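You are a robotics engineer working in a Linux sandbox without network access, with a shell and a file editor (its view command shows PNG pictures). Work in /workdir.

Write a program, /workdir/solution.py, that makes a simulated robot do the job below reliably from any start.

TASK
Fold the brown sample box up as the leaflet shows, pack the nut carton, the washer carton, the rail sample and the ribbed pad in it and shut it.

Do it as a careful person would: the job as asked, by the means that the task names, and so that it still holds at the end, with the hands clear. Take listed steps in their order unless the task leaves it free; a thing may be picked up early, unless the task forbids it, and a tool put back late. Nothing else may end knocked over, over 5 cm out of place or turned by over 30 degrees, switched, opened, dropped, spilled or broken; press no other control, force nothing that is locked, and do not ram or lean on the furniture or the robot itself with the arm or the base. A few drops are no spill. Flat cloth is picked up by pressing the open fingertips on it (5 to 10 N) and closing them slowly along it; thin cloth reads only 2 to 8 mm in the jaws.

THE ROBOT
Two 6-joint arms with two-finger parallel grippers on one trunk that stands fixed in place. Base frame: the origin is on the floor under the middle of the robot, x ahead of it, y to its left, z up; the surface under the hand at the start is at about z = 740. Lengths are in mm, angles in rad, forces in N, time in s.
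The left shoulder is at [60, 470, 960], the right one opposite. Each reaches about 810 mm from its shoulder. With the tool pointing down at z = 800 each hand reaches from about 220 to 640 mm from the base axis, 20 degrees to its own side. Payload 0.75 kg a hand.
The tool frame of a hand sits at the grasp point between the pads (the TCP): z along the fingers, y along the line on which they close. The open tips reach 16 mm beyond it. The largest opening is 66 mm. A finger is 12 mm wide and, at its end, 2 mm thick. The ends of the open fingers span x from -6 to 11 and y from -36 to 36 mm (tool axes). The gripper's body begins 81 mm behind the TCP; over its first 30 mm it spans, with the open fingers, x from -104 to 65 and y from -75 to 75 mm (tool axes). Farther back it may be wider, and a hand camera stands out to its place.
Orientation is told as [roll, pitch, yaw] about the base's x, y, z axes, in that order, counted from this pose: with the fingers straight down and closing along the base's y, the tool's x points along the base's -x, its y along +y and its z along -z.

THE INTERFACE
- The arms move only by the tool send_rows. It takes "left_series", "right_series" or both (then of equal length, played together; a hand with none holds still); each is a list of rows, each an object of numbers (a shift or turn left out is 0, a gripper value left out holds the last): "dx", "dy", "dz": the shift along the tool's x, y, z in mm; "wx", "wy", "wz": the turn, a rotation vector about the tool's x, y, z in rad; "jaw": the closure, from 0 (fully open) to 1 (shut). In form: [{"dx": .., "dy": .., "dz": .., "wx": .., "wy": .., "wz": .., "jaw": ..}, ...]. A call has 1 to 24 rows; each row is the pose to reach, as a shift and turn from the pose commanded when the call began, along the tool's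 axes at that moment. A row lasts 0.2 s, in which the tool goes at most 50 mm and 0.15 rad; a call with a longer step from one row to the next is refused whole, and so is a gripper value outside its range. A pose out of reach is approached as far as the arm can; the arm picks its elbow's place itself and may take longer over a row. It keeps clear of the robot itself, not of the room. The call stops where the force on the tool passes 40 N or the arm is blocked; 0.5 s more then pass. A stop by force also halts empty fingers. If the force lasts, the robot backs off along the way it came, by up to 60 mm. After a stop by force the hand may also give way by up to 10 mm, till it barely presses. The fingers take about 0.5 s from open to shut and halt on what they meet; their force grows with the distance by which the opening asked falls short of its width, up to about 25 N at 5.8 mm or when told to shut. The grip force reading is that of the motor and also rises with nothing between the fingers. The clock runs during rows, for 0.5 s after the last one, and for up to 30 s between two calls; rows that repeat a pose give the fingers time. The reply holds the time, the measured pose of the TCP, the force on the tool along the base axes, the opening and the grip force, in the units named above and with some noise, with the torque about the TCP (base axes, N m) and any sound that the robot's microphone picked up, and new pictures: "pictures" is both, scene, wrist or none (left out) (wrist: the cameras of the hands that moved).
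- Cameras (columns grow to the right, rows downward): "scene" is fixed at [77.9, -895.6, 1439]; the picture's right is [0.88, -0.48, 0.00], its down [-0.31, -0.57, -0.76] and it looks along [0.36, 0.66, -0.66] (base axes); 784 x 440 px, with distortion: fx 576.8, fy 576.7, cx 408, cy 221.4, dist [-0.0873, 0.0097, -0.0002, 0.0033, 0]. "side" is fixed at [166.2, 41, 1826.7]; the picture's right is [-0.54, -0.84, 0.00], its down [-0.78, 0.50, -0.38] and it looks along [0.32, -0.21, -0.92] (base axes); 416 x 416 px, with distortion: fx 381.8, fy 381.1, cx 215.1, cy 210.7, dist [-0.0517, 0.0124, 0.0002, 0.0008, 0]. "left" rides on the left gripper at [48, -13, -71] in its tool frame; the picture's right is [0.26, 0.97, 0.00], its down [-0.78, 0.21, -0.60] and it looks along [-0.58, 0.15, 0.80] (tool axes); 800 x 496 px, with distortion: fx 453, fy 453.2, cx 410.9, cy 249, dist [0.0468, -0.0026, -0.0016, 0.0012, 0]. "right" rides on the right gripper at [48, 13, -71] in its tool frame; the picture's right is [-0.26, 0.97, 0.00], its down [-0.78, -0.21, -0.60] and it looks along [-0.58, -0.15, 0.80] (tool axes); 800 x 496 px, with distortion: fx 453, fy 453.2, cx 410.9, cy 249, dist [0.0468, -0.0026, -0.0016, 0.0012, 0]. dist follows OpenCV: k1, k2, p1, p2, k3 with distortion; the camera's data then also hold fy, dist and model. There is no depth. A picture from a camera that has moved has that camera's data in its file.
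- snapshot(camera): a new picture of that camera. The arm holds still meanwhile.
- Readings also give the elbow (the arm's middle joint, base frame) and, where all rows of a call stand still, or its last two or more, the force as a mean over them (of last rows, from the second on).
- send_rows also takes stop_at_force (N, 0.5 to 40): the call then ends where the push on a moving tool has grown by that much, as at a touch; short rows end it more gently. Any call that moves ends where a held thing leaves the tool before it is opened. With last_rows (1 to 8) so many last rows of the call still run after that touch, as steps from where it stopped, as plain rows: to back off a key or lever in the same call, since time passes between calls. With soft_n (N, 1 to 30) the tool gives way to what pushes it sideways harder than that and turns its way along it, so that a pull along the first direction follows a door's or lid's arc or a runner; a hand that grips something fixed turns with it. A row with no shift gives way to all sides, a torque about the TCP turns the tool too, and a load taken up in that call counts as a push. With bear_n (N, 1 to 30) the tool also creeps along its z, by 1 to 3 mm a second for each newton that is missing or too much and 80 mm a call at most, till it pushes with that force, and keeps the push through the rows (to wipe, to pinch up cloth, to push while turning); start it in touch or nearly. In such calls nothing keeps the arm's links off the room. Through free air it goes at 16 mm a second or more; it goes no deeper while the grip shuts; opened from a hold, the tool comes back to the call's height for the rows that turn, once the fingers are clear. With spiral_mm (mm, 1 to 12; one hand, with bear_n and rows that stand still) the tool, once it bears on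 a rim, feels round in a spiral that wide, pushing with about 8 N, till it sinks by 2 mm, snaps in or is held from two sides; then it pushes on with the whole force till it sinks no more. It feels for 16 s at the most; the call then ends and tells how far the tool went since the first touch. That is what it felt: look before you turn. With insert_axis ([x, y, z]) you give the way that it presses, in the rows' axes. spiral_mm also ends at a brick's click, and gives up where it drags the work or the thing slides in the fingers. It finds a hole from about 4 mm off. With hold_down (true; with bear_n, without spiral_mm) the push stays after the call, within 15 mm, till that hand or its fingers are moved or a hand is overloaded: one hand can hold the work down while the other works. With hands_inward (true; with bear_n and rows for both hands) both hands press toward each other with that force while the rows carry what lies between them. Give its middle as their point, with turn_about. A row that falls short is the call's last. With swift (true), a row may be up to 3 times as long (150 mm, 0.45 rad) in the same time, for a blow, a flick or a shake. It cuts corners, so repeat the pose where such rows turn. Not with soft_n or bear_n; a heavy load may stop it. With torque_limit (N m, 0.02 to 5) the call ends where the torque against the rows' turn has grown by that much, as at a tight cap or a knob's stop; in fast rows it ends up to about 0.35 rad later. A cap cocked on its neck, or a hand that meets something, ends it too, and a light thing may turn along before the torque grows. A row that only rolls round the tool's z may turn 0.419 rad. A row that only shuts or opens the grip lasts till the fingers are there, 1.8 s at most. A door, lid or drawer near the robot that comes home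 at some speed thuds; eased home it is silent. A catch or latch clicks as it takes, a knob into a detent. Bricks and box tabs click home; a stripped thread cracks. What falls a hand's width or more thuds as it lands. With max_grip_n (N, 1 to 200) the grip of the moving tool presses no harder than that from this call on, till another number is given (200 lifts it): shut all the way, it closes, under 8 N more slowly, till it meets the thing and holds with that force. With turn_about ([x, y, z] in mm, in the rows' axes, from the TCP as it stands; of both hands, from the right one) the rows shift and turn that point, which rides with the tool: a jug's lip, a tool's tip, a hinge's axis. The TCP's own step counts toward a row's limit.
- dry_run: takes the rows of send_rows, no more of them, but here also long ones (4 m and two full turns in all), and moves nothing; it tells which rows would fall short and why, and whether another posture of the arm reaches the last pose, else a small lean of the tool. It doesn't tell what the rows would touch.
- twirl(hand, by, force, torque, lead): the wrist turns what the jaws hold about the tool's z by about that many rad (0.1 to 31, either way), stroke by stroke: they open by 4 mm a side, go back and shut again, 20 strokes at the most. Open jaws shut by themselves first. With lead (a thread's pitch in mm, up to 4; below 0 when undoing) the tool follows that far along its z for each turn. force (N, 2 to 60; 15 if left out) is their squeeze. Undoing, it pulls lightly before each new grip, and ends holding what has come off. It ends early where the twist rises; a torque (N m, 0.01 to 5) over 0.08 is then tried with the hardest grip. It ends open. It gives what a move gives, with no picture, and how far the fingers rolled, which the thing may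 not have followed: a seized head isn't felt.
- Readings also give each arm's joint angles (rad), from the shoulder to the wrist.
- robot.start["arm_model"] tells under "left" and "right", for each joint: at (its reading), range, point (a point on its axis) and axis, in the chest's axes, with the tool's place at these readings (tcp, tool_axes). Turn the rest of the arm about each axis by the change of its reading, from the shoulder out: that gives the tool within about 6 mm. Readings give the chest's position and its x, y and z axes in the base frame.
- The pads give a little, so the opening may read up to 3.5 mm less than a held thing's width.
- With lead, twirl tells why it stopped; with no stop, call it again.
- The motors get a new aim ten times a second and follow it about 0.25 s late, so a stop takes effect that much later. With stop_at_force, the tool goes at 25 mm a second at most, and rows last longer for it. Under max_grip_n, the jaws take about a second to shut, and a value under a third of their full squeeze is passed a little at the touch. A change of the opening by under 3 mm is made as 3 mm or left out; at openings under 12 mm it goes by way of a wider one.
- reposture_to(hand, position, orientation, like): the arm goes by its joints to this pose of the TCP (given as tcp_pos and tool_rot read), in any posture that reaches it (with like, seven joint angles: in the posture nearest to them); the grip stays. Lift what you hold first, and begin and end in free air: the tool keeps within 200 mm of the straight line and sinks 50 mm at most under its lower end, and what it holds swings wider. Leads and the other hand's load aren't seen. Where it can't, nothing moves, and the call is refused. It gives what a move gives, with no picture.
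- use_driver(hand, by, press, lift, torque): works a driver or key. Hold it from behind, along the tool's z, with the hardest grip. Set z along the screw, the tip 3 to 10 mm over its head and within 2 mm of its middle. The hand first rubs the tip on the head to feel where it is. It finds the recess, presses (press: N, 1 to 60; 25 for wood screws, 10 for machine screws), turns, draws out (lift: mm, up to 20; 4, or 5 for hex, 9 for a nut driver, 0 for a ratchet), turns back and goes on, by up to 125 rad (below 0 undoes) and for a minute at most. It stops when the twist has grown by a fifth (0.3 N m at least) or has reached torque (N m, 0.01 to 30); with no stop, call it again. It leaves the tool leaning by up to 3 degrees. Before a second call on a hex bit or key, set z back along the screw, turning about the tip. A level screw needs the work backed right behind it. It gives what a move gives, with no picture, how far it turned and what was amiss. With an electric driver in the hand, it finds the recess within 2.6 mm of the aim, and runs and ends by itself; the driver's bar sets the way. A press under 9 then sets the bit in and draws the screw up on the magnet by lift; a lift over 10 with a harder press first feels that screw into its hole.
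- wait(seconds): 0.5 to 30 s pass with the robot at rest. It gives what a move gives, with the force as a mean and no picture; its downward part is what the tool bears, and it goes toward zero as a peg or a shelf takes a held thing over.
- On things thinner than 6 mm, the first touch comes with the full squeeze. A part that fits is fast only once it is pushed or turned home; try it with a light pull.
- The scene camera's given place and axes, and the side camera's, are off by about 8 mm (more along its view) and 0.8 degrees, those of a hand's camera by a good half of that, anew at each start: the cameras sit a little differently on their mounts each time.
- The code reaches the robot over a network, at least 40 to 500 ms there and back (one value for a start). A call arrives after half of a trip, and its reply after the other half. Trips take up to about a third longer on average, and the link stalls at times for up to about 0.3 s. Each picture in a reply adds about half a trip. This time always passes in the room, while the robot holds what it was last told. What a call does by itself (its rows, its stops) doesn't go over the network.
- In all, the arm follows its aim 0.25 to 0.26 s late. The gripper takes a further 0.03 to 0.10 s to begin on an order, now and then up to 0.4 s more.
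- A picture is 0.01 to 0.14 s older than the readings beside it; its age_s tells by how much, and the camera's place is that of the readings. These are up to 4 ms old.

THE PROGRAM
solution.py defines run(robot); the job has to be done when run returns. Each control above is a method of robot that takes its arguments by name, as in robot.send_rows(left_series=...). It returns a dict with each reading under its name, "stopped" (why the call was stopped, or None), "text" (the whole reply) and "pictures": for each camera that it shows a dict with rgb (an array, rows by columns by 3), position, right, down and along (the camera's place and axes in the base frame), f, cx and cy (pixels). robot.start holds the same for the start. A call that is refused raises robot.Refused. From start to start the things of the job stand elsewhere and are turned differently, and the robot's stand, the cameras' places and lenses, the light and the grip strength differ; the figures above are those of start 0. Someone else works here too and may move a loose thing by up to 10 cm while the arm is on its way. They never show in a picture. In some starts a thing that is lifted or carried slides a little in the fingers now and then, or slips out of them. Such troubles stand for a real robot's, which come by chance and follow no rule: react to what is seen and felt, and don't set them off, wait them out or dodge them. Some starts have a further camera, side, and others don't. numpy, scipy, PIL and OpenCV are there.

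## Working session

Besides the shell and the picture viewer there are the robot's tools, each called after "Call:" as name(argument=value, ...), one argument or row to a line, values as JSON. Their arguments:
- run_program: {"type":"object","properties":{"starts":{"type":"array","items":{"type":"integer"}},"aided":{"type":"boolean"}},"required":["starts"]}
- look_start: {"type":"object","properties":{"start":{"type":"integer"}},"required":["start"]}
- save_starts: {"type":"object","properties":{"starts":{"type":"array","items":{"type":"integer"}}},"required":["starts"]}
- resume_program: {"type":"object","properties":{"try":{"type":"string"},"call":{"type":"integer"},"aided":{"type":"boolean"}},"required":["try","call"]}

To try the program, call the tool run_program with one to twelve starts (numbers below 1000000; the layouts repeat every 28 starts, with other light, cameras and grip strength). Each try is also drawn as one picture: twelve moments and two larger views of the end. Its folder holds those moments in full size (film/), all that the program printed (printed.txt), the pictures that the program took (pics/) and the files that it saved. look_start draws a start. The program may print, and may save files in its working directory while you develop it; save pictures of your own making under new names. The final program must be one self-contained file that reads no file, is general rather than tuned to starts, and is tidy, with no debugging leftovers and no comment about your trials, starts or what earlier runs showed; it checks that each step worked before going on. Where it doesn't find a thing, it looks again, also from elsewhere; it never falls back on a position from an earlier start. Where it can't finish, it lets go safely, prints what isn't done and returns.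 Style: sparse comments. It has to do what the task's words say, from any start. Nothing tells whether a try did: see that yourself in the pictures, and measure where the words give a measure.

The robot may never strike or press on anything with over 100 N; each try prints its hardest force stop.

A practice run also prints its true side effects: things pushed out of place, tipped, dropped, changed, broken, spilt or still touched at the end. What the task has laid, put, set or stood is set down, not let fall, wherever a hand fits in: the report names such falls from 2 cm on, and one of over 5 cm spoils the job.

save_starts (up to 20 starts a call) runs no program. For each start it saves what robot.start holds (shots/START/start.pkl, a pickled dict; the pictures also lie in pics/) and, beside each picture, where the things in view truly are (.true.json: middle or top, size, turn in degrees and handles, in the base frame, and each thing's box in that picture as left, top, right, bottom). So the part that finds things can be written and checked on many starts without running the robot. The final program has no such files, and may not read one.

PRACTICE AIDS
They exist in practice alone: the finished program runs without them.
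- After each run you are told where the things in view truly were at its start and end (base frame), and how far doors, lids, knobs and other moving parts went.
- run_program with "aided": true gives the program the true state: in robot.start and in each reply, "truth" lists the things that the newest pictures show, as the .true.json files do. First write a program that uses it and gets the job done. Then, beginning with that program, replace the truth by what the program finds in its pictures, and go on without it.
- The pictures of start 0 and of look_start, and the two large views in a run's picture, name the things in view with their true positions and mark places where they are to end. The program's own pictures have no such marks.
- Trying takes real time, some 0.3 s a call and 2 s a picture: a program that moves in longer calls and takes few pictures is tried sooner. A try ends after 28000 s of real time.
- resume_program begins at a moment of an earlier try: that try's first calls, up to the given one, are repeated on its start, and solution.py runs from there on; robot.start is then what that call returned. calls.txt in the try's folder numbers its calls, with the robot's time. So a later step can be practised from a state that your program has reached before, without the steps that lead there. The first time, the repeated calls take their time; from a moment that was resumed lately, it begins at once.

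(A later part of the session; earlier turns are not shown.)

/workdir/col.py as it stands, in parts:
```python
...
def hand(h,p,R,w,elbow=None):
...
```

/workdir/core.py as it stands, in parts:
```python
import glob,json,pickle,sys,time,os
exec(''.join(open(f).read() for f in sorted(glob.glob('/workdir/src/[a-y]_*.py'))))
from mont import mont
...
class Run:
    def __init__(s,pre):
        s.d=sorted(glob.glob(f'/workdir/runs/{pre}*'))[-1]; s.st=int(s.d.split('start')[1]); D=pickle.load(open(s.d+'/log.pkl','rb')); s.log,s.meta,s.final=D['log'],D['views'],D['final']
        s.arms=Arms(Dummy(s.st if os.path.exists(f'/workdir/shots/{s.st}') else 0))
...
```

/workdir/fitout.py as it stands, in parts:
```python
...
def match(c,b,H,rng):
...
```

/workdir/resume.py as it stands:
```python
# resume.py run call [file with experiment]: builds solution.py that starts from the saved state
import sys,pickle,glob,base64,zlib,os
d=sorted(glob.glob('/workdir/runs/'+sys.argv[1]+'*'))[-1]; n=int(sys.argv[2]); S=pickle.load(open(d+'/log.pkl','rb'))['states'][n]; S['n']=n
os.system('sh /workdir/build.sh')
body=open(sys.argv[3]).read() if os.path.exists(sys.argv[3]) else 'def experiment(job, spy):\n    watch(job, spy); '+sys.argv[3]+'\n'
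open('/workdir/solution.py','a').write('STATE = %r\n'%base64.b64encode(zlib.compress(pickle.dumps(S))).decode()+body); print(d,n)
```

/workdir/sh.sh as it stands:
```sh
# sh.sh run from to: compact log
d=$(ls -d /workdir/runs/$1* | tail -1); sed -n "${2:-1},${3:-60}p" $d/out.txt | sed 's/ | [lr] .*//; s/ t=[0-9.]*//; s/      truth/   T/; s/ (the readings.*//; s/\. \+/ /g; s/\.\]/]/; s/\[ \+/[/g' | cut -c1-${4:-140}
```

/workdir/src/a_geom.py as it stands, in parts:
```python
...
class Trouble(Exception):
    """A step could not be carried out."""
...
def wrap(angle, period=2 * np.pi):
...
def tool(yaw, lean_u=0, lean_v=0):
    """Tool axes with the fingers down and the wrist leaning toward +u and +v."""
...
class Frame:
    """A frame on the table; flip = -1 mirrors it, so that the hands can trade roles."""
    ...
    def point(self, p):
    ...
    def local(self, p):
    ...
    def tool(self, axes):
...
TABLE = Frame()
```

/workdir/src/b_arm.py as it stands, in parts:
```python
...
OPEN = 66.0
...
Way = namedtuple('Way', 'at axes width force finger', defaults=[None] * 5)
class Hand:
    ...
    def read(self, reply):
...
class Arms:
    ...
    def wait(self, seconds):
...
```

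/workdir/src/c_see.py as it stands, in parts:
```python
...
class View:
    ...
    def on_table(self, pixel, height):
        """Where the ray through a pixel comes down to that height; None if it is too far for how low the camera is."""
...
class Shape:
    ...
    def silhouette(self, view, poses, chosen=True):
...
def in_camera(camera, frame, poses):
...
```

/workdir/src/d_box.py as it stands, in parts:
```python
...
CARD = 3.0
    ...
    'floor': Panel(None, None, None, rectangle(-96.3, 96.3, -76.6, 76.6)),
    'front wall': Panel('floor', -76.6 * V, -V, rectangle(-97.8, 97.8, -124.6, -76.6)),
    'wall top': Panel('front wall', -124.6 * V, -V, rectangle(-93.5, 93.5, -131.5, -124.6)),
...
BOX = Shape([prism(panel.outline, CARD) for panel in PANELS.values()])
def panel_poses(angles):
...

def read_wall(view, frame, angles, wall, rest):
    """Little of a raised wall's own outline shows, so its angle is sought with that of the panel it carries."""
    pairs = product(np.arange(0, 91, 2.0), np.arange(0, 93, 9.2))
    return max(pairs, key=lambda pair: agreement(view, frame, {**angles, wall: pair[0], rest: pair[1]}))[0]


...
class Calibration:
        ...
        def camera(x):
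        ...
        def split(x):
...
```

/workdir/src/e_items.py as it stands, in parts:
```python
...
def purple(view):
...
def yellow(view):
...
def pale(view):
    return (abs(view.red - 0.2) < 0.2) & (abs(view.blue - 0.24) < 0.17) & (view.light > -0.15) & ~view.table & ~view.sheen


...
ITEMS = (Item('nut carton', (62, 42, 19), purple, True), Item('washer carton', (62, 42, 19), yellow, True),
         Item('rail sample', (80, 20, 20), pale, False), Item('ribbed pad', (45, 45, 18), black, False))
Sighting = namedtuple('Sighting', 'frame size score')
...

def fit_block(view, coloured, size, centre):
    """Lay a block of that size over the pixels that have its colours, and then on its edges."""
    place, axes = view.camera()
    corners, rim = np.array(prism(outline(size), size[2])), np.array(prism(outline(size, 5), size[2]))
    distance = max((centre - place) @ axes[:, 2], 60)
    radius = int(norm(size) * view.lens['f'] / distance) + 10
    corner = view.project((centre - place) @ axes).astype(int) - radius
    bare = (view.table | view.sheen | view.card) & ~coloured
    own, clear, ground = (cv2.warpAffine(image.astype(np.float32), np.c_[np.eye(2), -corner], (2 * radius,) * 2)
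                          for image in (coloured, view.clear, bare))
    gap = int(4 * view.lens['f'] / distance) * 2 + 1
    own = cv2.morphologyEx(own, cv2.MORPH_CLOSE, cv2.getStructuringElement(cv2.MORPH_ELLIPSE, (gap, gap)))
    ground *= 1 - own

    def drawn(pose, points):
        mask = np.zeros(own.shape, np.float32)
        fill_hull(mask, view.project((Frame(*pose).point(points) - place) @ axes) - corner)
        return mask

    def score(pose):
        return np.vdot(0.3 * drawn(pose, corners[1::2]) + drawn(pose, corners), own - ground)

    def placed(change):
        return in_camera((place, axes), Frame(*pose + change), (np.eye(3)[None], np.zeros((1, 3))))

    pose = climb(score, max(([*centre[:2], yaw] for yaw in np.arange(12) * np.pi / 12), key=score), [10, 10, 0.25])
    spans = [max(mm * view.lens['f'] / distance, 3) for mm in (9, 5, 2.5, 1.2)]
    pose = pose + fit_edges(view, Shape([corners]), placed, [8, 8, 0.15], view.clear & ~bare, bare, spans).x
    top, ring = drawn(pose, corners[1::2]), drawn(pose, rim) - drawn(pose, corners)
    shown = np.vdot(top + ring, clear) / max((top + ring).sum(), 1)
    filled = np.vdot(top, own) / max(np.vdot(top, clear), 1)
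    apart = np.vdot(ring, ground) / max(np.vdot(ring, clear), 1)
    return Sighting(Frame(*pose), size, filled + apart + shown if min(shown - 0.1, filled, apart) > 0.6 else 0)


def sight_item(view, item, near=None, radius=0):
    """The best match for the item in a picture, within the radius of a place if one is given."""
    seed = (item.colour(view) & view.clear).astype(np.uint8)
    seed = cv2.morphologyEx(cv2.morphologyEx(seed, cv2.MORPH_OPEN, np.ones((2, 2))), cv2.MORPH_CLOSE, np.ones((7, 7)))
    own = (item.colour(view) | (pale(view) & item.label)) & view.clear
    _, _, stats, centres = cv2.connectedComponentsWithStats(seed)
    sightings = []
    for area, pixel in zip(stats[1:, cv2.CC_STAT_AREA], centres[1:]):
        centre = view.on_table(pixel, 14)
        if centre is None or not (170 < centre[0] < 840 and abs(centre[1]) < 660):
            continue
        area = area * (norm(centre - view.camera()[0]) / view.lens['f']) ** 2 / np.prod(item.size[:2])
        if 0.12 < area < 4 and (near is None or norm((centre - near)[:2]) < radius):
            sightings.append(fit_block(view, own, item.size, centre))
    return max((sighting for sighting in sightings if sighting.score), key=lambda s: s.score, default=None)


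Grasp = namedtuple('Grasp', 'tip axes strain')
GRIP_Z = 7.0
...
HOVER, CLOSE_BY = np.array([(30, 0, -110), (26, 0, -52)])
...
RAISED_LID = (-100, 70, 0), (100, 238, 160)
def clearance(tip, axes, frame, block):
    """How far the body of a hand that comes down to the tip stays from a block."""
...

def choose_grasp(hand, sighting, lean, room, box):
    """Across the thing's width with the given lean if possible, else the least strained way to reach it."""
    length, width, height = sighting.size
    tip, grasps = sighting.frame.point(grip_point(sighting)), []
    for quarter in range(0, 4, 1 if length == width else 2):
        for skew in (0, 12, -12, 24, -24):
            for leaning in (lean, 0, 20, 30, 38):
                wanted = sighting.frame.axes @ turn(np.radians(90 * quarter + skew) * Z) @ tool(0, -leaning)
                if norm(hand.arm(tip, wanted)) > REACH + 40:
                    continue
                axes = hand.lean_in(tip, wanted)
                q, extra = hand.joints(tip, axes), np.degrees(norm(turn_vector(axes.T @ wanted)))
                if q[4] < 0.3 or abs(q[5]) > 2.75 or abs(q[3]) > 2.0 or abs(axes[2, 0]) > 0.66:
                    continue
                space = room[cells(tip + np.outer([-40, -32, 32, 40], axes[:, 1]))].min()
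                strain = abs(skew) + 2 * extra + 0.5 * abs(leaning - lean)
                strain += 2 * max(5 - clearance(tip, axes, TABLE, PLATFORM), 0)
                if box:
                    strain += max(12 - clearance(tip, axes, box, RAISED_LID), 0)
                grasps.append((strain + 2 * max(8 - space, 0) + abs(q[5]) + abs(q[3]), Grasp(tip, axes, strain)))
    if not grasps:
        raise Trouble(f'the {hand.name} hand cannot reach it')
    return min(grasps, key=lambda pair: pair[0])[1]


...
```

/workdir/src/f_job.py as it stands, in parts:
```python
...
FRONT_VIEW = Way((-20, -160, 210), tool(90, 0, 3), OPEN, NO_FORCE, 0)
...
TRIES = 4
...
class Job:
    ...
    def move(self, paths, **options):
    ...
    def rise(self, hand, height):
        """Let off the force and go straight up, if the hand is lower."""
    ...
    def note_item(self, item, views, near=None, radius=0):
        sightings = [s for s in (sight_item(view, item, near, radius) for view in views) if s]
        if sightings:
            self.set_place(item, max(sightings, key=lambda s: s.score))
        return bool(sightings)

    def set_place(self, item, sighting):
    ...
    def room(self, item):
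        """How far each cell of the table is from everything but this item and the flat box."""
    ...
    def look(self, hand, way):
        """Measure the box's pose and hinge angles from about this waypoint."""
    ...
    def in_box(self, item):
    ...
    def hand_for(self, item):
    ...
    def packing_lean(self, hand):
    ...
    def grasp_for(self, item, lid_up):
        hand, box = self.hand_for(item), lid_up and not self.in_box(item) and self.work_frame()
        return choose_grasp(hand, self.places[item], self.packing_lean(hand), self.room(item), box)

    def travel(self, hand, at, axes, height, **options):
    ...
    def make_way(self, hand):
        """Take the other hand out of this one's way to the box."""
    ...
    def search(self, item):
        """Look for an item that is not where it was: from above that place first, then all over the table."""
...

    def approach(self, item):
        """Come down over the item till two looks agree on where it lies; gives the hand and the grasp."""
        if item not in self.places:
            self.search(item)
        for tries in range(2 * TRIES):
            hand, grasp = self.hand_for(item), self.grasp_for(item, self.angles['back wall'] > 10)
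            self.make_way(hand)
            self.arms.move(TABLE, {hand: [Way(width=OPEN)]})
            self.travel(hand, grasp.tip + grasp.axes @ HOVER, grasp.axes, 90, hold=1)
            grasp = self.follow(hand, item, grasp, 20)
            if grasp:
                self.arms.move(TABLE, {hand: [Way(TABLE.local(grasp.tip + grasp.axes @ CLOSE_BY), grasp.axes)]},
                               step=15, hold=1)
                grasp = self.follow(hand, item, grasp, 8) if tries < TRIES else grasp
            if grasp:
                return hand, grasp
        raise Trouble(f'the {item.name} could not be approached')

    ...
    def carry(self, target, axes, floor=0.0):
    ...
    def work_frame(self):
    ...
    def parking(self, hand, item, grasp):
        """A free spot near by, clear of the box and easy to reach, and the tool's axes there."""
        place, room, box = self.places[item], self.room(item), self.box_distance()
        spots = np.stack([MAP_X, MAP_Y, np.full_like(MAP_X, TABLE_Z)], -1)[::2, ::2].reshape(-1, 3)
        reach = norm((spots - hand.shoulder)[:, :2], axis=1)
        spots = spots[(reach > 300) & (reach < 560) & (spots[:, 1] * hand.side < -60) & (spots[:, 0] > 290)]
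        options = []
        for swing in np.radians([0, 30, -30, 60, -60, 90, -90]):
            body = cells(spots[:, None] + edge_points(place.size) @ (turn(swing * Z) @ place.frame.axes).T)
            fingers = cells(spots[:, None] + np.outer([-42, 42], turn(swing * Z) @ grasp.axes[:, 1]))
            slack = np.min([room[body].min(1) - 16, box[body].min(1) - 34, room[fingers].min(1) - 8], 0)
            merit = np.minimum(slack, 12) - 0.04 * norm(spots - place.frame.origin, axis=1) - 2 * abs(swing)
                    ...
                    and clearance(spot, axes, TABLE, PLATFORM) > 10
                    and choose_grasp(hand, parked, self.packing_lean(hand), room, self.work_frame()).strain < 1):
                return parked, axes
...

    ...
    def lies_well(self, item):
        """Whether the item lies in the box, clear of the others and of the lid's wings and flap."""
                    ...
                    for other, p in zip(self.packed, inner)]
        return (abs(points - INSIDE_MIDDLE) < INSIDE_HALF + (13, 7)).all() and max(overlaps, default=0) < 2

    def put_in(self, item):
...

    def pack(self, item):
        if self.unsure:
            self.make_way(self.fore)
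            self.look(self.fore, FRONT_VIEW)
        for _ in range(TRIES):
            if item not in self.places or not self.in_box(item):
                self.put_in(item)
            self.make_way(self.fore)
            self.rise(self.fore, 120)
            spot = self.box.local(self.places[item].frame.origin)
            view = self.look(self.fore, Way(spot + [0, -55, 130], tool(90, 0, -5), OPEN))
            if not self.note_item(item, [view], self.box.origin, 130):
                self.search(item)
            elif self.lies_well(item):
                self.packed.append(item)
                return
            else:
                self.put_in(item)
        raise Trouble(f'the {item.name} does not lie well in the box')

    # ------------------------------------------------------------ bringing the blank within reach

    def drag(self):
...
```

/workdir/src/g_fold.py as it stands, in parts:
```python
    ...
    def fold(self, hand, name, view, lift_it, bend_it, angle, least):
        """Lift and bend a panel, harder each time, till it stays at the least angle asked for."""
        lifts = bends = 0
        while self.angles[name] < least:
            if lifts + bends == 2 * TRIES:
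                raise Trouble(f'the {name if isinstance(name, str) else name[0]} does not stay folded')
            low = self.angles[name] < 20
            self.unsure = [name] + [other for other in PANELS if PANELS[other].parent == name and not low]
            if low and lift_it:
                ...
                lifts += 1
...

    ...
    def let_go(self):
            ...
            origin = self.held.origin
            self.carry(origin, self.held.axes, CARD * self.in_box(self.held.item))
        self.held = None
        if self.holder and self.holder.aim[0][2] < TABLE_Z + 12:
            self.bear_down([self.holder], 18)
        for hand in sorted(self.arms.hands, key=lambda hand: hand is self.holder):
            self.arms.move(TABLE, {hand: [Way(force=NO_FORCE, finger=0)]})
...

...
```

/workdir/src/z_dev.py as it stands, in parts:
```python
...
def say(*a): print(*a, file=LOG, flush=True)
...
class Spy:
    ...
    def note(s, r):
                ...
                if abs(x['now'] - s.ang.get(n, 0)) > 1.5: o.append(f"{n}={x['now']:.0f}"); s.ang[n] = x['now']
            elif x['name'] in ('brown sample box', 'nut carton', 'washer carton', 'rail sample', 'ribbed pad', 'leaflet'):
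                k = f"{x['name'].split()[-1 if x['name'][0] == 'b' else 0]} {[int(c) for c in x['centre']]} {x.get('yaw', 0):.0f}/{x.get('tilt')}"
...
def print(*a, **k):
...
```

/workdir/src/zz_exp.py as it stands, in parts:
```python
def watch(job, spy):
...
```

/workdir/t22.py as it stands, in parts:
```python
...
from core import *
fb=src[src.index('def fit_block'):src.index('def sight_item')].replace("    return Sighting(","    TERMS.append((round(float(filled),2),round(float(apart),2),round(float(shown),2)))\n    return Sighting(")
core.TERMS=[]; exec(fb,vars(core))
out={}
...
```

```bash
cd /workdir; ls runs/061_start150 runs/061_start150/film; grep -n "^35[0-2]\|^34[89]" runs/061_start150/calls.txt | cut -c1-250; python3 t7.py 061_start150:346 061_start150:363 2>&1 | tail -3
```

```text
runs/061_start150:
calls.txt
film
film.png
log.pkl
out.txt
pics
printed.txt
solution.py

runs/061_start150/film:
00_0s.png
01_54s.png
02_101s.png
03_161s.png
04_278s.png
05_441s.png
06_609s.png
07_797s.png
08_983s.png
09_1210s.png
10_1494s.png
11_1745s.png
348:348 804.8 s send_rows
349:349 806.2 s send_rows
350:350 807.8 s send_rows
351:351 808.9 s wait
352:352 809.8 s send_rows
```

View /workdir/v/m.png

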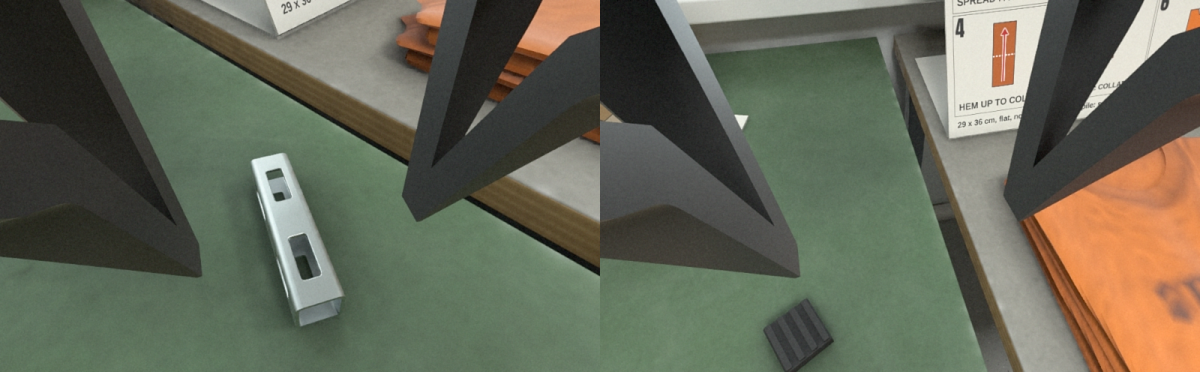

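```bash
cd /workdir; n=$(grep -n "STEP 10" runs/061_start154/out.txt | cut -d: -f1); sh sh.sh 061_start154 $n $((n+95)) 130 | grep -v "let_go\|rise:\|survey"
```

```text
STEP 10 pack the ribbed pad 366
#367 approach:1038 r [410 -78 130] lag [0.7 -1.9  0.2] w66.0
#368 travel:1008 r [412 -389 113] lag [-1.6  1.9 -0.9] w66.0
SEE 369 ribbed pad [444.7 -408.2] 61 (45, 45, 18) 2.87 [446.0, -412.0, 749.0] -121.0
#370 approach:1042 r [418 -393 56] lag [-1.5  1.9 -0.9] w66.0
SEE 371 ribbed pad [444.6 -407.4] 62 (45, 45, 18) 2.87 [446.0, -412.0, 749.0] -121.0
#372 grip:1066 r [445 -407 6] lag [-3.7  1.9 -2 ] w66.0
   T ribbed [447, -410, 749] -122/0
#373 grip:1067 r [445 -407 6] lag [-2.5  1.6 -2.1] w41.1
   T ribbed [448, -410, 787] -122/0
#374 grip:1071 r [445 -407 44] lag [-1.9  1.9 -1.5] w41.1
   T ribbed [372, -75, 830] -10/1
#375 travel:1008 r [366 -73 88] lag [-0.9 -2 -3.1] w41.1
   T ribbed [372, -76, 780] -9/1
#376 set_down:1085 r [365 -76 35] lag [-0.8 -0.4  0.2] w41.1
   T ribbed [372, -76, 764] -9/1
#377 set_down:1087 r [365 -76 19] lag [-0.3 -0.4 -0.3] w41.1
   T ribbed [373, -77, 752] -10/1
#378 set_down:1088 r [365 -76 9] lag [-0.2 -0.9 -1.8] w41.1
   T ribbed [373, -77, 752] -10/0
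#379 set_down:1089 r [365 -76 9] lag [-0.2 -1.4 -1.7] w51.2
#380 set_down:1092 r [365 -76 79] lag [0.3 -1.5 -0.5] w51.2
#382 look:974 r [-44 -90 130] lag [0.5 -1.6  1.1] w66.0
LOOK 383 [413.6 -44.7] -7.5 
SEE 383 ribbed pad [368.9 -62.7] 82 (45, 45, 18) 2.54 [373.0, -77.0, 752.0] -10.0
#384 approach:1038 r [359 -128 130] lag [0.2 -1.7  1.1] w66.0
#385 travel:1008 r [364 -102 113] lag [-0.9 -1.9 -0.4] w66.0
SEE 386 ribbed pad [368.1 -69.2] 82 (45, 45, 18) 2.68 [373.0, -77.0, 752.0] -10.0
#387 approach:1042 r [364 -99 56] lag [0.8 -0.8  0.6] w66.0
SEE 388 ribbed pad [368.8 -60.1] -7 (45, 45, 18) 2.53 [373.0, -77.0, 752.0] -10.0
#389 approach:1038 r [364 -99 56] lag [0.5 -0.9  0.2] w66.0
#390 travel:1008 r [356 -97 113] lag [1.1 -1.4  0 ] w66.0
SEE 391 ribbed pad [367.5 -71.9] 82 (45, 45, 18) 2.73 [373.0, -77.0, 752.0] -10.0
#392 approach:1042 r [357 -100 56] lag [0.3 -2 -1.4] w66.0
SEE 393 ribbed pad [368.8 -59.4] 83 (45, 45, 18) 2.45 [373.0, -77.0, 752.0] -10.0
#394 approach:1038 r [357 -100 56] lag [0.1 -2.1 -1.8] w66.0
#395 travel:1008 r [356 -97 113] lag [-1.4 -2.8 -2.6] w66.0
SEE 396 ribbed pad [367.7 -71.3] 82 (45, 45, 18) 2.72 [373.0, -77.0, 752.0] -10.0
#397 approach:1042 r [357 -100 56] lag [-0.4 -2 0.4] w66.0
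SEE 398 ribbed pad [368.5 -60.3] 82 (45, 45, 18) 2.47 [373.0, -77.0, 752.0] -10.0
#399 approach:1038 r [357 -100 56] lag [-0.6 -2.3 -0 ] w66.0
#400 travel:1008 r [355 -98 113] lag [-0.8 -1.6 -2.7] w66.0
SEE 401 ribbed pad [367.6 -71.6] 81 (45, 45, 18) 2.73 [373.0, -77.0, 752.0] -10.0
#402 approach:1042 r [357 -100 56] lag [0.1 -1 -0.9] w66.0
SEE 403 ribbed pad [368.6 -60.1] 83 (45, 45, 18) 2.47 [373.0, -77.0, 752.0] -10.0
#404 approach:1038 r [357 -100 56] lag [-0.1 -1.4 -1.2] w66.0
#405 travel:1008 r [356 -97 113] lag [-0.8 -1.4 -4.2] w66.0
SEE 406 ribbed pad [367.6 -71.4] 82 (45, 45, 18) 2.73 [373.0, -77.0, 752.0] -10.0
#407 approach:1042 r [357 -100 56] lag [-0.4 -1.4  0.1] w66.0
   STOP stopped in row 12 (right hand): the force on the tool passed its limit at 40 N
   T box [436, -19, 741] -8/0, nut [485, -9, 752] 85/0, washer [394, 12, 752] 83/0, rail [439, 0, 753] -97/0, ribbed [389, -50, 75
#408 grip:1066 r [381 -67 49] lag [0 0 0.] w57.7
PRINT pack the ribbed pad: stopped in row 12 (right hand): the force on the tool passed its limit at 40 N
   at attempt:1569 pack:1219 put_in:1199 grip:1066 wrapper:1635 move:286
   T nut [486, -9, 752] 85/0
#415 look:974 r [-20 -160 210] lag [1.8 0.3 0.2] w64.7
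LOOK 416 [429.9 -16.5] -6.7 wall top=80/93 inner wall=99/86 back wall=39/35? lid=0/2?
#418 look:974 r [-56 -117 130] lag [0.3 -1 -0.2] w64.7
LOOK 419 [429.5 -16.3] -6.8 wall top=80/93 inner wall=99/86
SEE 419 ribbed pad False [389.0, -50.0, 752.0] -9.0
#420 travel:1008 r [300 -159 250] lag [0.6 -1 -0.1] w64.7
SEE 421 ribbed pad [386.5 -36.8] 82 (45, 45, 18) 2.51 [389.0, -50.0, 752.0] -9.0
#423 look:974 r [-40 -81 130] lag [-1.5 -2 -1.6] w64.7
LOOK 424 [429.6 -16.2] -6.7 wall top=80/93 inner wall=99/86
SEE 424 ribbed pad [384.5 -38.3] 83 (45, 45, 18) 2.61 [389.0, -50.0, 752.0] -9.0
#425 approach:1038 r [380 -91 130] lag [-1.4 -1.5 -1.5] w64.7
#426 travel:1008 r [380 -78 113] lag [-0.9  0 0.8] w64.7
SEE 427 ribbed pad [384.2 -41.8] 83 (45, 45, 18) 2.67 [389.0, -50.0, 752.0] -9.0
#428 approach:1042 r [380 -72 56] lag [0.6 -0.6  1 ] w64.7
SEE 429 ribbed pad [384.5 -32.8] -6 (45, 45, 18) 2.52 [389.0, -50.0, 752.0] -9.0
#430 approach:1038 r [380 -72 56] lag [0.6 -0.8 -0.7] w64.7
#431 travel:1008 r [380 -72 113] lag [0.3 -1.1  1.3] w64.7
SEE 432 ribbed pad [383.6 -43.5] -7 (45, 45, 18) 2.72 [389.0, -50.0, 752.0] -9.0
#433 approach:1042 r [380 -74 56] lag [0.9 1 1.7] w64.7
SEE 434 ribbed pad [384.7 -33.4] -7 (45, 45, 18) 2.54 [389.0, -50.0, 752.0] -9.0
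#435 approach:1038 r [380 -74 56] lag [0.7 0.7 1.3] w64.7
#436 travel:1008 r [380 -73 113] lag [-1.6 -1.9 -4 ] w64.7
SEE 437 ribbed pad [384.1 -42.6] -7 (45, 45, 18) 2.69 [389.0, -50.0, 752.0] -9.0
#438 approach:1042 r [380 -73 56] lag [-0.8 -0.8 -0.6] w64.7
SEE 439 ribbed pad [384.5 -32.4] -7 (45, 45, 18) 2.51 [389.0, -50.0, 752.0] -9.0
#440 approach:1038 r [380 -73 56] lag [-1 -0.9 -1.1] w64.7
#441 travel:1008 r [380 -72 113] lag [0.3 -0.9 -1 ] w64.7
SEE 442 ribbed pad [383.8 -43.5] -7 (45, 45, 18) 2.72 [389.0, -50.0, 752.0] -9.0
#443 approach:1042 r [380 -74 56] lag [-0.4  0.7  0.3] w64.7
SEE 444 ribbed pad [384.7 -32.5] -6 (45, 45, 18) 2.51 [389.0, -50.0, 752.0] -9.0
#445 approach:1038 r [380 -74 56] lag [-0.6  0.4 -0.1] w64.7
#446 travel:1008 r [380 -72 113] lag [-0 -1.7 -4.1] w64.7
SEE 447 ribbed pad [384.1 -42.7] 83 (45, 45, 18) 2.70 [389.0, -50.0, 752.0] -9.0
```

```bash
cd /workdir; sh lk.sh 061_start149 900 | grep "^S5"; sh lk.sh 061_start153 500 | grep "^S10"; grep "^SEE.*ribbed" runs/061_start153/out.txt | cut -c1-100 | tail -8; python3 t7.py 061_start154:383 061_start154:388
```

```text
S5 L247: L255:wing1=34/32? L262:wing1=94/92? L270:wing-1=2/1? L279:wing-1=26/14? L286:wing-1=24/16? L293:wing-1=24/16? L300:wing-1=24/16? L307:wing-1=24/15? L314:wing-1=22/15? L321:wing-1=24/15? PRINT crease the wings and the flap: the wing does not stay folded L336:wing-1=23/15 L343:wing-1=22/15? L350:wing-1=26/16? L357:wing-1=24/16? L364:wing-1=24/16? L371:wing-1=20/15? L379:wing-1=39/40? L386:wing-1=100/98? L394:flap=9/0? L402:flap=9/3? L410:flap=45/46? L416:flap=58/58? 
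S10 g g g L334: g g g L370: SEE 370 ribbed pad False [360.0, -82.0, 752.0] -98.0 L375: SEE 375 ribbed pad False [360.0, -82.0, 752.0] -98.0 L380: SEE 380 ribbed pad False [360.0, -82.0, 752.0] -98.0 PRINT pack the ribbed pad: the ribbed pad does not lie well in the box L389:bw=41/36? lid=0/2? wing1=97/91 L392:wing1=98/91 SEE 392 ribbed pad False [360.0, -82.0, 752.0] -98.0 L397:wing1=98/91 SEE 397 ribbed pad False [360.0, -82.0, 752.0] -98.0 L402:wing1=98/91 
SEE 377 ribbed pad [366.7 -65. ] 82 (45, 45, 18) 2.49 [360.0, -82.0, 752.0] -98.0
SEE 380 ribbed pad False [360.0, -82.0, 752.0] -98.0
SEE 382 ribbed pad [366.4 -64.8] 81 (45, 45, 18) 2.49 [360.0, -82.0, 752.0] -98.0
SEE 392 ribbed pad False [360.0, -82.0, 752.0] -98.0
SEE 394 ribbed pad [364.7 -76.7] -8 (45, 45, 18) 2.75 [360.0, -82.0, 752.0] -98.0
SEE 397 ribbed pad False [360.0, -82.0, 752.0] -98.0
SEE 399 ribbed pad [367.2 -62.4] 82 (45, 45, 18) 2.44 [360.0, -82.0, 752.0] -98.0
SEE 402 ribbed pad [367.4 -58.4] 83 (45, 45, 18) 2.44 [360.0, -82.0, 752.0] -98.0
```

View /workdir/v/m.png

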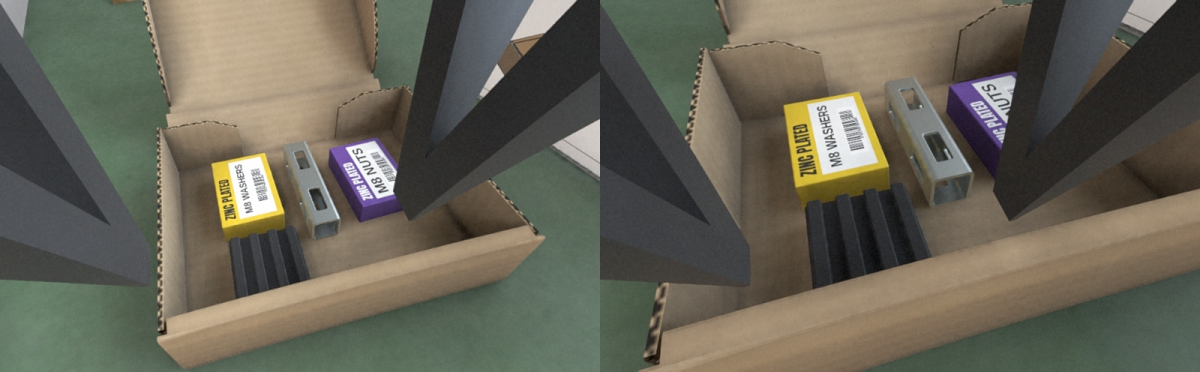

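```bash
cd /workdir; python3 - <<'EOF'
p='src/d_box.py'; s=open(p).read()
s=s.replace('''def read_wall(view''','''def hidden_by_box(view, frame, angles, point):
    """The pixels in which panels of the box stand between the camera and things near that point."""
    place, axes = view.camera()
    turns, origins = poses = in_camera((place, axes), frame, panel_poses(angles))
    camera_side, point_side = (((p - origins) * turns[:, :, 2]).sum(1) for p in (0, (point - place) @ axes))
    return cv2.dilate(BOX.silhouette(view, poses, (camera_side * point_side < 0)[BOX.part]), np.ones((9, 9))) > 0


def read_wall(view''')
open(p,'w').write(s)
p='src/e_items.py'; s=open(p).read()
s=s.replace("def fit_block(view, coloured, size, centre):","def fit_block(view, coloured, visible, size, centre):")
s=s.replace("bare = (view.table | view.sheen | view.card) & ~coloured","bare = (view.table | view.sheen | view.card | purple(view) | yellow(view)) & visible & ~coloured")
s=s.replace("for image in (coloured, view.clear, bare))","for image in (coloured, visible, bare))")
s=s.replace("[8, 8, 0.15], view.clear & ~bare, bare, spans)","[8, 8, 0.15], visible & ~bare, bare, spans)")
s=s.replace("def sight_item(view, item, near=None, radius=0):","def sight_item(view, item, hidden, near=None, radius=0):")
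s=s.replace("sightings.append(fit_block(view, own, item.size, centre))","sightings.append(fit_block(view, own, view.clear & ~hidden(centre), item.size, centre))")
open(p,'w').write(s)
p='src/f_job.py'; s=open(p).read()
s=s.replace("""        sightings = [s for s in (sight_item(view, item, near, radius) for view in views) if s]
""","""        sightings = [sight_item(view, item, partial(hidden_by_box, view, self.box, self.angles), near, radius)
                     for view in views]
        sightings = list(filter(None, sightings))
""")
open(p,'w').write(s)
p='src/g_fold.py'; s=open(p).read()
s=s.replace("""        lifts = bends = 0
""","""        lifts, bends, low = 0, 0, True
""")
s=s.replace("""            low = self.angles[name] < 20
""","""            low = self.angles[name] < (20 if low else 40)
""")
open(p,'w').write(s)
EOF
cat > t24.py <<'EOF'
# in-box item fits: position in the box frame, seen against true
import re
src=''.join(open(f).read() for f in sorted(__import__('glob').glob('/workdir/src/[a-y]_*.py')))
import core
from core import *
fb=src[src.index('def fit_block'):src.index('def sight_item')].replace("    return Sighting(","    TERMS.append((round(float(filled),2),round(float(apart),2),round(float(shown),2)))\n    return Sighting(")
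core.TERMS=[]; exec(fb,vars(core))
for pre in sys.argv[1:]:
  for d in sorted(glob.glob('/workdir/runs/'+pre+'*')):
    r=Run(d.split('/')[-1]); D=pickle.load(open(d+'/log.pkl','rb')); o=[]; done={}
    for l in open(d+'/out.txt'):
        m=re.match(r'SEE (\d+) (\w+ \w+)',l)
        if not m: continue
        M=[x for x in r.meta if x['n']==int(m[1])][0]; T=M['things'][m[2]]; B=M['things']['brown sample box']
        if M['angles']['front wall']<45 or norm(np.subtract(T['centre'],B['centre'])[:2])>90 or done.get(m[2],0)>=4: continue
        done[m[2]]=done.get(m[2],0)+1
        S=D['states'].get(M['n']) or M; box=Frame(*S['box']); v=r.view(M); it=[i for i in ITEMS if i.name==m[2]][0]; core.TERMS.clear()
        s=sight_item(v,it,partial(hidden_by_box,v,box,S['angles']),box.origin,130)
        tb=Frame(*B['centre'][:2],wrap(np.radians(B['yaw']),np.pi),box.flip); tl=tb.local(np.array(T['centre']))[:2]
        o.append(f"{m[2][0:2]}{m[1]}{M['by'][0]} {s and (box.local(s.frame.origin)[:2]-tl).round().astype(int)}{'' if s and s.score>2.6 else core.TERMS}")
    print(d[-8:],' '.join(o))
EOF
python3 t24.py 060 061
```

```text
start112 nu346l [0 1] nu349f [0 2] nu351f [3 4] nu363l [2 1] wa384l [1 1] ra401l [0 3] ri420l None[(1.0, 0.99, 0.66), (0.49, 0.98, 0.37), (0.37, 0.5, 1.0)]
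start116 nu371l [0 2] wa392l [1 1] ra409l [1 2] ri426l [ 0 -1]
start117 nu323l [0 2] wa379l [0 1] ra396l [0 1] ri413l [0 0]
start119 nu310l [1 2] wa330l [2 2] ra347l [50 33][(0.43, 0.88, 1.0), (0.9, 0.66, 0.46), (0.66, 0.75, 1.0)] ri364l [ 1 -1]
start120 nu289l [-1  0] wa309l [0 3] ra326l [0 2] ri343l [-1  0]
start137 nu310l [-1  1] wa331l [0 1] ra355l [0 2] ri372l [ 1 -1]
start149 nu461l [-1  1] wa481l [0 2] ra498l [-1  3] ri515l [ 0 -1]
start150 nu320l [1 2] wa341l [1 1]
start152 nu328l [-1  1] wa349l [0 0] ra366l [-41  34][(0.58, 0.99, 1.0), (0.63, 0.87, 1.0), (0.69, 0.77, 1.0)] ra368s [-1  1] ra371l [-1  2] ri388l None[(1.03, 0.93, 0.64), (0.57, 0.95, 0.36), (0.93, 0.49, 0.18)]
start153 nu280l [-1  2] wa300l [0 4] ra317l [-1  2] ri334l None[(0.97, 1.0, 0.7), (0.45, 0.98, 0.4), (0.05, 0.72, 0.82)] ri337f [ 1 -1] ri339f None[(1.0, 1.0, 0.68), (0.42, 0.39, 0.86), (0.36, 0.35, 0.89)] ri342f [ 0 -1]
start154 nu329l [0 2] wa349l [1 1] ra366l [0 1] ri383l [0 0] ri386f [0 0] ri388f None[(0.95, 1.0, 0.7), (0.46, 0.64, 0.78), (0.65, 0.65, 0.28)] ri391f [0 0]
start155 nu315l [-1  1] wa335l [0 2] ra352l [0 2] ri369l None[(0.99, 1.0, 0.69), (0.03, 0.72, 0.87)] ri372f [-1 -2] ri374f None[(0.99, 1.0, 0.68), (0.41, 0.52, 1.0)] ri377f [-1 -2]
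```

```bash
cd /workdir; python3 t19.py 060_start119:347 061_start152:366 061_start154:366 >/dev/null; grep "SEE 366\|SEE 368" runs/061_start152/out.txt;  grep "SEE 347" runs/060_start119/out.txt
```

```text
SEE 366 rail sample False [403.0, -18.0, 753.0] -97.0
SEE 368 rail sample [406.9 -18.4] 82 (80, 20, 20) 2.93 [403.0, -18.0, 753.0] -97.0
SEE 347 rail sample [412.1 -24.7] 83 (80, 20, 20) 2.64 [407.0, -31.0, 753.0] -97.0
```

View /workdir/v/m.png

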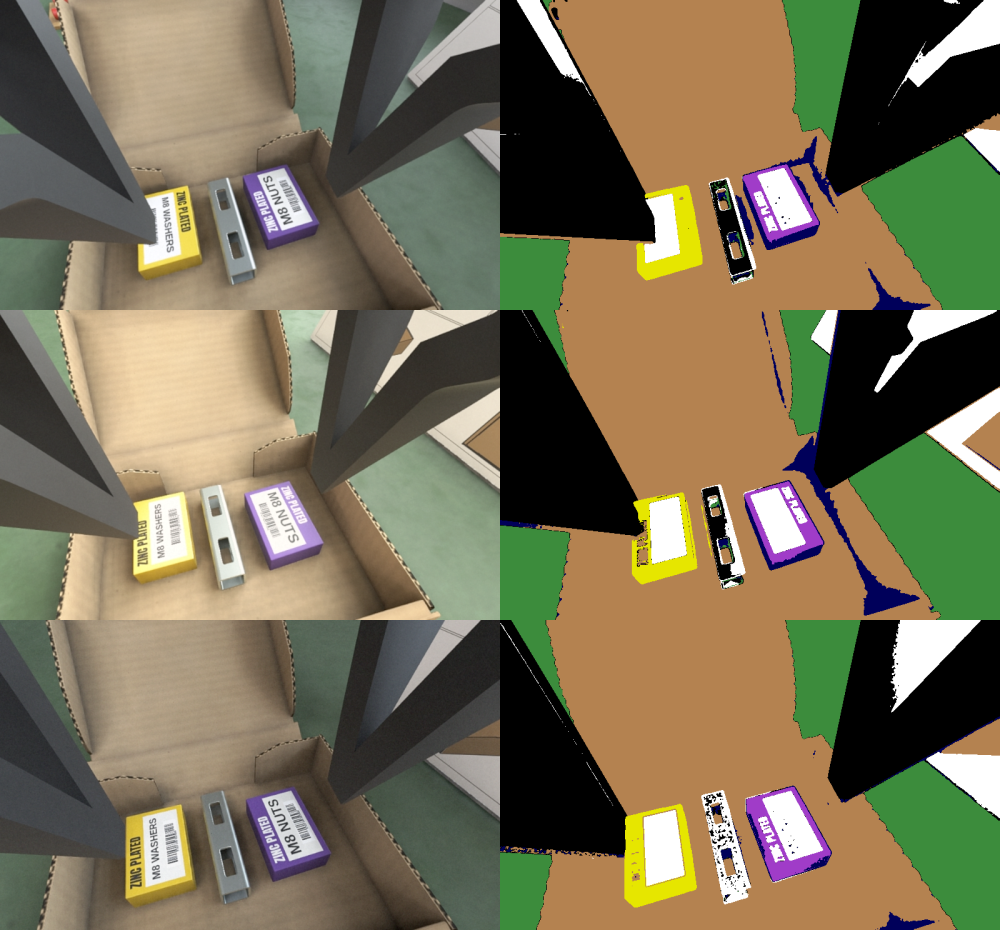

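```bash
cd /workdir; python3 - <<'EOF'
p='src/e_items.py'; s=open(p).read()
s=s.replace(" & ~view.table & ~view.sheen\n"," & ~view.table\n")
s=s.replace("""    bare = (view.table | view.sheen | view.card | purple(view) | yellow(view)) & visible & ~coloured
    own, clear, ground = (cv2.warpAffine(image.astype(np.float32), np.c_[np.eye(2), -corner], (2 * radius,) * 2)
                          for image in (coloured, visible, bare))
""","""    bare = (view.table | view.sheen | view.card) & visible & ~coloured
    own, clear, ground, cartons = (cv2.warpAffine(image.astype(np.float32), np.c_[np.eye(2), -corner], (2 * radius,) * 2)
                                   for image in (coloured, visible, bare, purple(view) | yellow(view)))
""")
s=s.replace("""    ground *= 1 - own
""","""    ground *= 1 - own
    evidence = own - np.maximum(ground, cartons * (1 - own))
""")
s=s.replace("drawn(pose, corners), own - ground)","drawn(pose, corners), evidence)")
s=s.replace("if min(shown - 0.1, filled, apart) > 0.6 else 0","if min(shown + 0.05, filled, apart) > 0.6 else 0")
old=s[s.index('def sight_item'):s.index('Grasp = namedtuple')]
new='''def blobs(view, mask):
    """Where the patches of a mask lie on the table, and their areas there."""
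    mask = cv2.morphologyEx(mask.astype(np.uint8), cv2.MORPH_OPEN, np.ones((2, 2)))
    _, _, stats, pixels = cv2.connectedComponentsWithStats(cv2.morphologyEx(mask, cv2.MORPH_CLOSE, np.ones((7, 7))))
    for area, pixel in zip(stats[1:, cv2.CC_STAT_AREA], pixels[1:]):
        centre = view.on_table(pixel, 14)
        if centre is not None and 170 < centre[0] < 840 and abs(centre[1]) < 660:
            yield centre, area * (norm(centre - view.camera()[0]) / view.lens['f']) ** 2


def sight_item(view, item, hidden, near=None, radius=0):
    """The best match for the item in a picture, within the radius of a place if one is given."""
    colour, sightings = item.colour(view), []
    # Dull metal and the sheen on the table look alike, so both readings are tried.
    for usable in (view.clear & ~view.sheen, view.clear)[:1 + (item.colour is pale)]:
        own = (colour | pale(view) & item.label) & usable
        for centre, area in blobs(view, colour & usable):
            if 0.12 < area / np.prod(item.size[:2]) < 4 and (near is None or norm((centre - near)[:2]) < radius):
                sightings.append(fit_block(view, own, view.clear & ~hidden(centre), item.size, centre))
    return max((sighting for sighting in sightings if sighting.score), key=lambda s: s.score, default=None)


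'''
s=s.replace(old,new)
open(p,'w').write(s)
s=open('t22.py').read().replace("s=sight_item(v,it,","s=sight_item(v,it,partial(hidden_by_box,v,Frame(*m['box']),m['angles']),").replace("src.index('def sight_item')","src.index('def blobs')"); open('t22.py','w').write(s)
s=open('t13.py').read().replace("s=sight_item(v,it,","s=sight_item(v,it,partial(hidden_by_box,v,Frame(*m['box']),m['angles']),").replace("src.index('def sight_item')","src.index('def blobs')"); open('t13.py','w').write(s)
s=open('t24.py').read().replace("src.index('def sight_item')","src.index('def blobs')").replace("else core.TERMS","else max(core.TERMS,key=sum,default=0)"); open('t24.py','w').write(s)
EOF
python3 t24.py 060 061; python3 t22.py /tmp/cmp/b.pkl 056 057 060
```

```text
start112 nu346l [0 1] nu349f [0 2] nu351f [3 4] nu363l [2 1] wa384l [1 1] ra401l [0 3] ri420l [0 0]
start116 nu371l [0 2] wa392l [1 1] ra409l [1 2] ri426l [ 0 -1]
start117 nu323l [0 2] wa379l [0 1] ra396l [0 1] ri413l [0 0]
start119 nu310l [1 2] wa330l [2 2] ra347l [0 3] ri364l [ 1 -1]
start120 nu289l [-1  0] wa309l [0 3] ra326l [0 2] ri343l [-1  0]
start137 nu310l [-1  1] wa331l [0 1] ra355l [0 2] ri372l [ 1 -1]
start149 nu461l [-1  1] wa481l [0 2] ra498l [-1  3] ri515l [ 0 -1]
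start150 nu320l [1 2] wa341l [1 1]
start152 nu328l [-1  1] wa349l [0 0] ra366l [-1  1] ra368s [-1  1] ra371l [-1  1] ri388l [ 0 -2]
start153 nu280l [-1  2] wa300l [0 4] ra317l [-1  2] ri334l [ 1 -2](1.01, 0.79, 0.66) ri337f [ 1 -1] ri339f [ 1 -2](1.02, 0.77, 0.66) ri342f [ 0 -1]
start154 nu329l [0 2] wa349l [1 1] ra366l [0 1] ri383l [ 0 -2](3.98, 0.94, 0.18) ri386f [ 0 -1](0.99, 0.79, 0.8) ri388f [ 0 -2](0.98, 0.75, 0.65) ri391f [ 0 -1]
start155 nu315l [-1  1] wa335l [0 2] ra352l [0 2] ri369l [-1 -2](1.02, 0.81, 0.66) ri372f [-1 -2] ri374f [-1  0](0.99, 0.74, 0.69) ri377f [-1 -2]
nut  79 none [('060_start112', 324)] min [[0.92, 0.93, 0.94, 0.94], [0.81, 0.83, 0.83, 0.84]]
wash 94 none [] min [[0.8, 0.81, 0.82, 0.86], [0.85, 0.86, 0.86, 0.86]]
rail 45 none [] min [[0.71, 0.73, 0.74, 0.74], [0.96, 0.96, 0.97, 0.97]]
ribb 34 none [('060_start137', 338)] min [[0.84, 0.85, 0.86, 0.88], [0.9, 0.92, 0.94, 0.94]]
```

```bash
cd /workdir; python3 - <<'EOF'
p='src/e_items.py'; s=open(p).read()
s=s.replace("for image in (coloured, visible, bare, purple","for image in (coloured & visible, visible, bare, purple")
s=s.replace('''def choose_grasp(hand, sighting, lean, room, box):''','''def lid_in_way(box, tip, axes):
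    return max(12 - clearance(tip, axes, box, RAISED_LID), 0)


def walls_in_way(box, width, tip, axes):
    """How badly the opened fingers would meet the walls, with their tips or at the rim's height."""
    corners = [(a * x, b * (width / 2 + y), z) for x, y, z in ((11, 14, 0), (13, 20, -40)) for a in (-1, 1) for b in (-1, 1)]
    return 10 * max((abs(box.local(tip + corners @ axes.T)[:, :2]) - (93, 68)).max(), 0)


def choose_grasp(hand, sighting, lean, room, in_way):''')
s=s.replace("""                if box:
                    strain += max(12 - clearance(tip, axes, box, RAISED_LID), 0)
""","""                strain += in_way(tip, axes) if in_way else 0
""")
open(p,'w').write(s)
p='src/f_job.py'; s=open(p).read()
s=s.replace("""        hand, box = self.hand_for(item), lid_up and not self.in_box(item) and self.work_frame()
        return choose_grasp(hand, self.places[item], self.packing_lean(hand), self.room(item), box)
""","""        hand, place = self.hand_for(item), self.places[item]
        in_way = lid_up and partial(lid_in_way, self.work_frame())
        if self.in_box(item):
            in_way = partial(walls_in_way, self.box, place.size[1])
        return choose_grasp(hand, place, self.packing_lean(hand), self.room(item), in_way)
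""")
s=s.replace("""                    and choose_grasp(hand, parked, self.packing_lean(hand), room, self.work_frame()).strain < 1):""",
"""                    and choose_grasp(hand, parked, self.packing_lean(hand), room, in_way).strain < 1):""")
s=s.replace("""        options = []
        for swing in np.radians([0, 30""","""        options, in_way = [], partial(lid_in_way, self.work_frame())
        for swing in np.radians([0, 30""")
s=s.replace("""        if item not in self.places:
            self.search(item)
        for tries in""","""        self.locate(item)
        for tries in""")
s=s.replace("""            if grasp:
                self.arms.move(TABLE, {hand: [Way(TABLE.local(grasp.tip + grasp.axes @ CLOSE_BY)""","""            if grasp and self.in_box(item):
                self.arms.move(TABLE, {hand: [Way(TABLE.local(grasp.tip + 65 * Z), grasp.axes)]}, step=15)
            elif grasp:
                self.arms.move(TABLE, {hand: [Way(TABLE.local(grasp.tip + grasp.axes @ CLOSE_BY)""")
s=s.replace('''    def approach(self, item):''','''    def locate(self, item):
        if item not in self.places or not self.places[item].score:
            self.search(item)

    def approach(self, item):''')
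s=s.replace("max(overlaps, default=0) < 2","max(overlaps, default=0) < 6")
old=s[s.index('    def pack(self, item):'):s.index('    # ------------------------------------------------------------ bringing')]
new='''    def pack(self, item):
        if self.unsure:
            self.make_way(self.fore)
            self.look(self.fore, FRONT_VIEW)
        self.locate(item)
        if not self.in_box(item):
            self.put_in(item)
        for tries in range(TRIES):
            self.make_way(self.fore)
            self.rise(self.fore, 120)
            spot = self.box.local(self.places[item].frame.origin)
            view = self.look(self.fore, Way(spot + [0, -45, 130], tool(90, 0, -5), OPEN))
            if not self.note_item(item, [view], self.box.origin, 130):
                self.search(item)
            # What lies untidily but cannot be gripped again is left for the lid to tell.
            if self.in_box(item) and (self.lies_well(item) or tries > 1 or self.grasp_for(item, True).strain > 30):
                self.packed.append(item)
                return
            self.put_in(item)
        raise Trouble(f'the {item.name} is not in the box')

'''
s=s.replace(old,new)
open(p,'w').write(s)
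p='src/g_fold.py'; s=open(p).read()
s=s.replace("""            self.carry(origin, self.held.axes, CARD * self.in_box(self.held.item))
        self.held = None
""","""            self.carry(origin, self.held.axes, CARD * self.in_box(self.held.item))
        elif self.held:
            self.set_place(self.held.item, Sighting(Frame(*self.held.hand.aim[0][:2]), self.held.item.size, 0))
        self.held = None
""")
open(p,'w').write(s)
EOF
cat > exp_s.py <<'EOF'
def experiment(job, spy):
    watch(job, spy)
    try: job.put_in(ITEMS[2])
    except Trouble as t: print(t); job.arms.wait(1); say('x')
EOF
python3 resume.py 061_start150 341 exp_s.py
```

```text
/workdir/runs/061_start150 341
```

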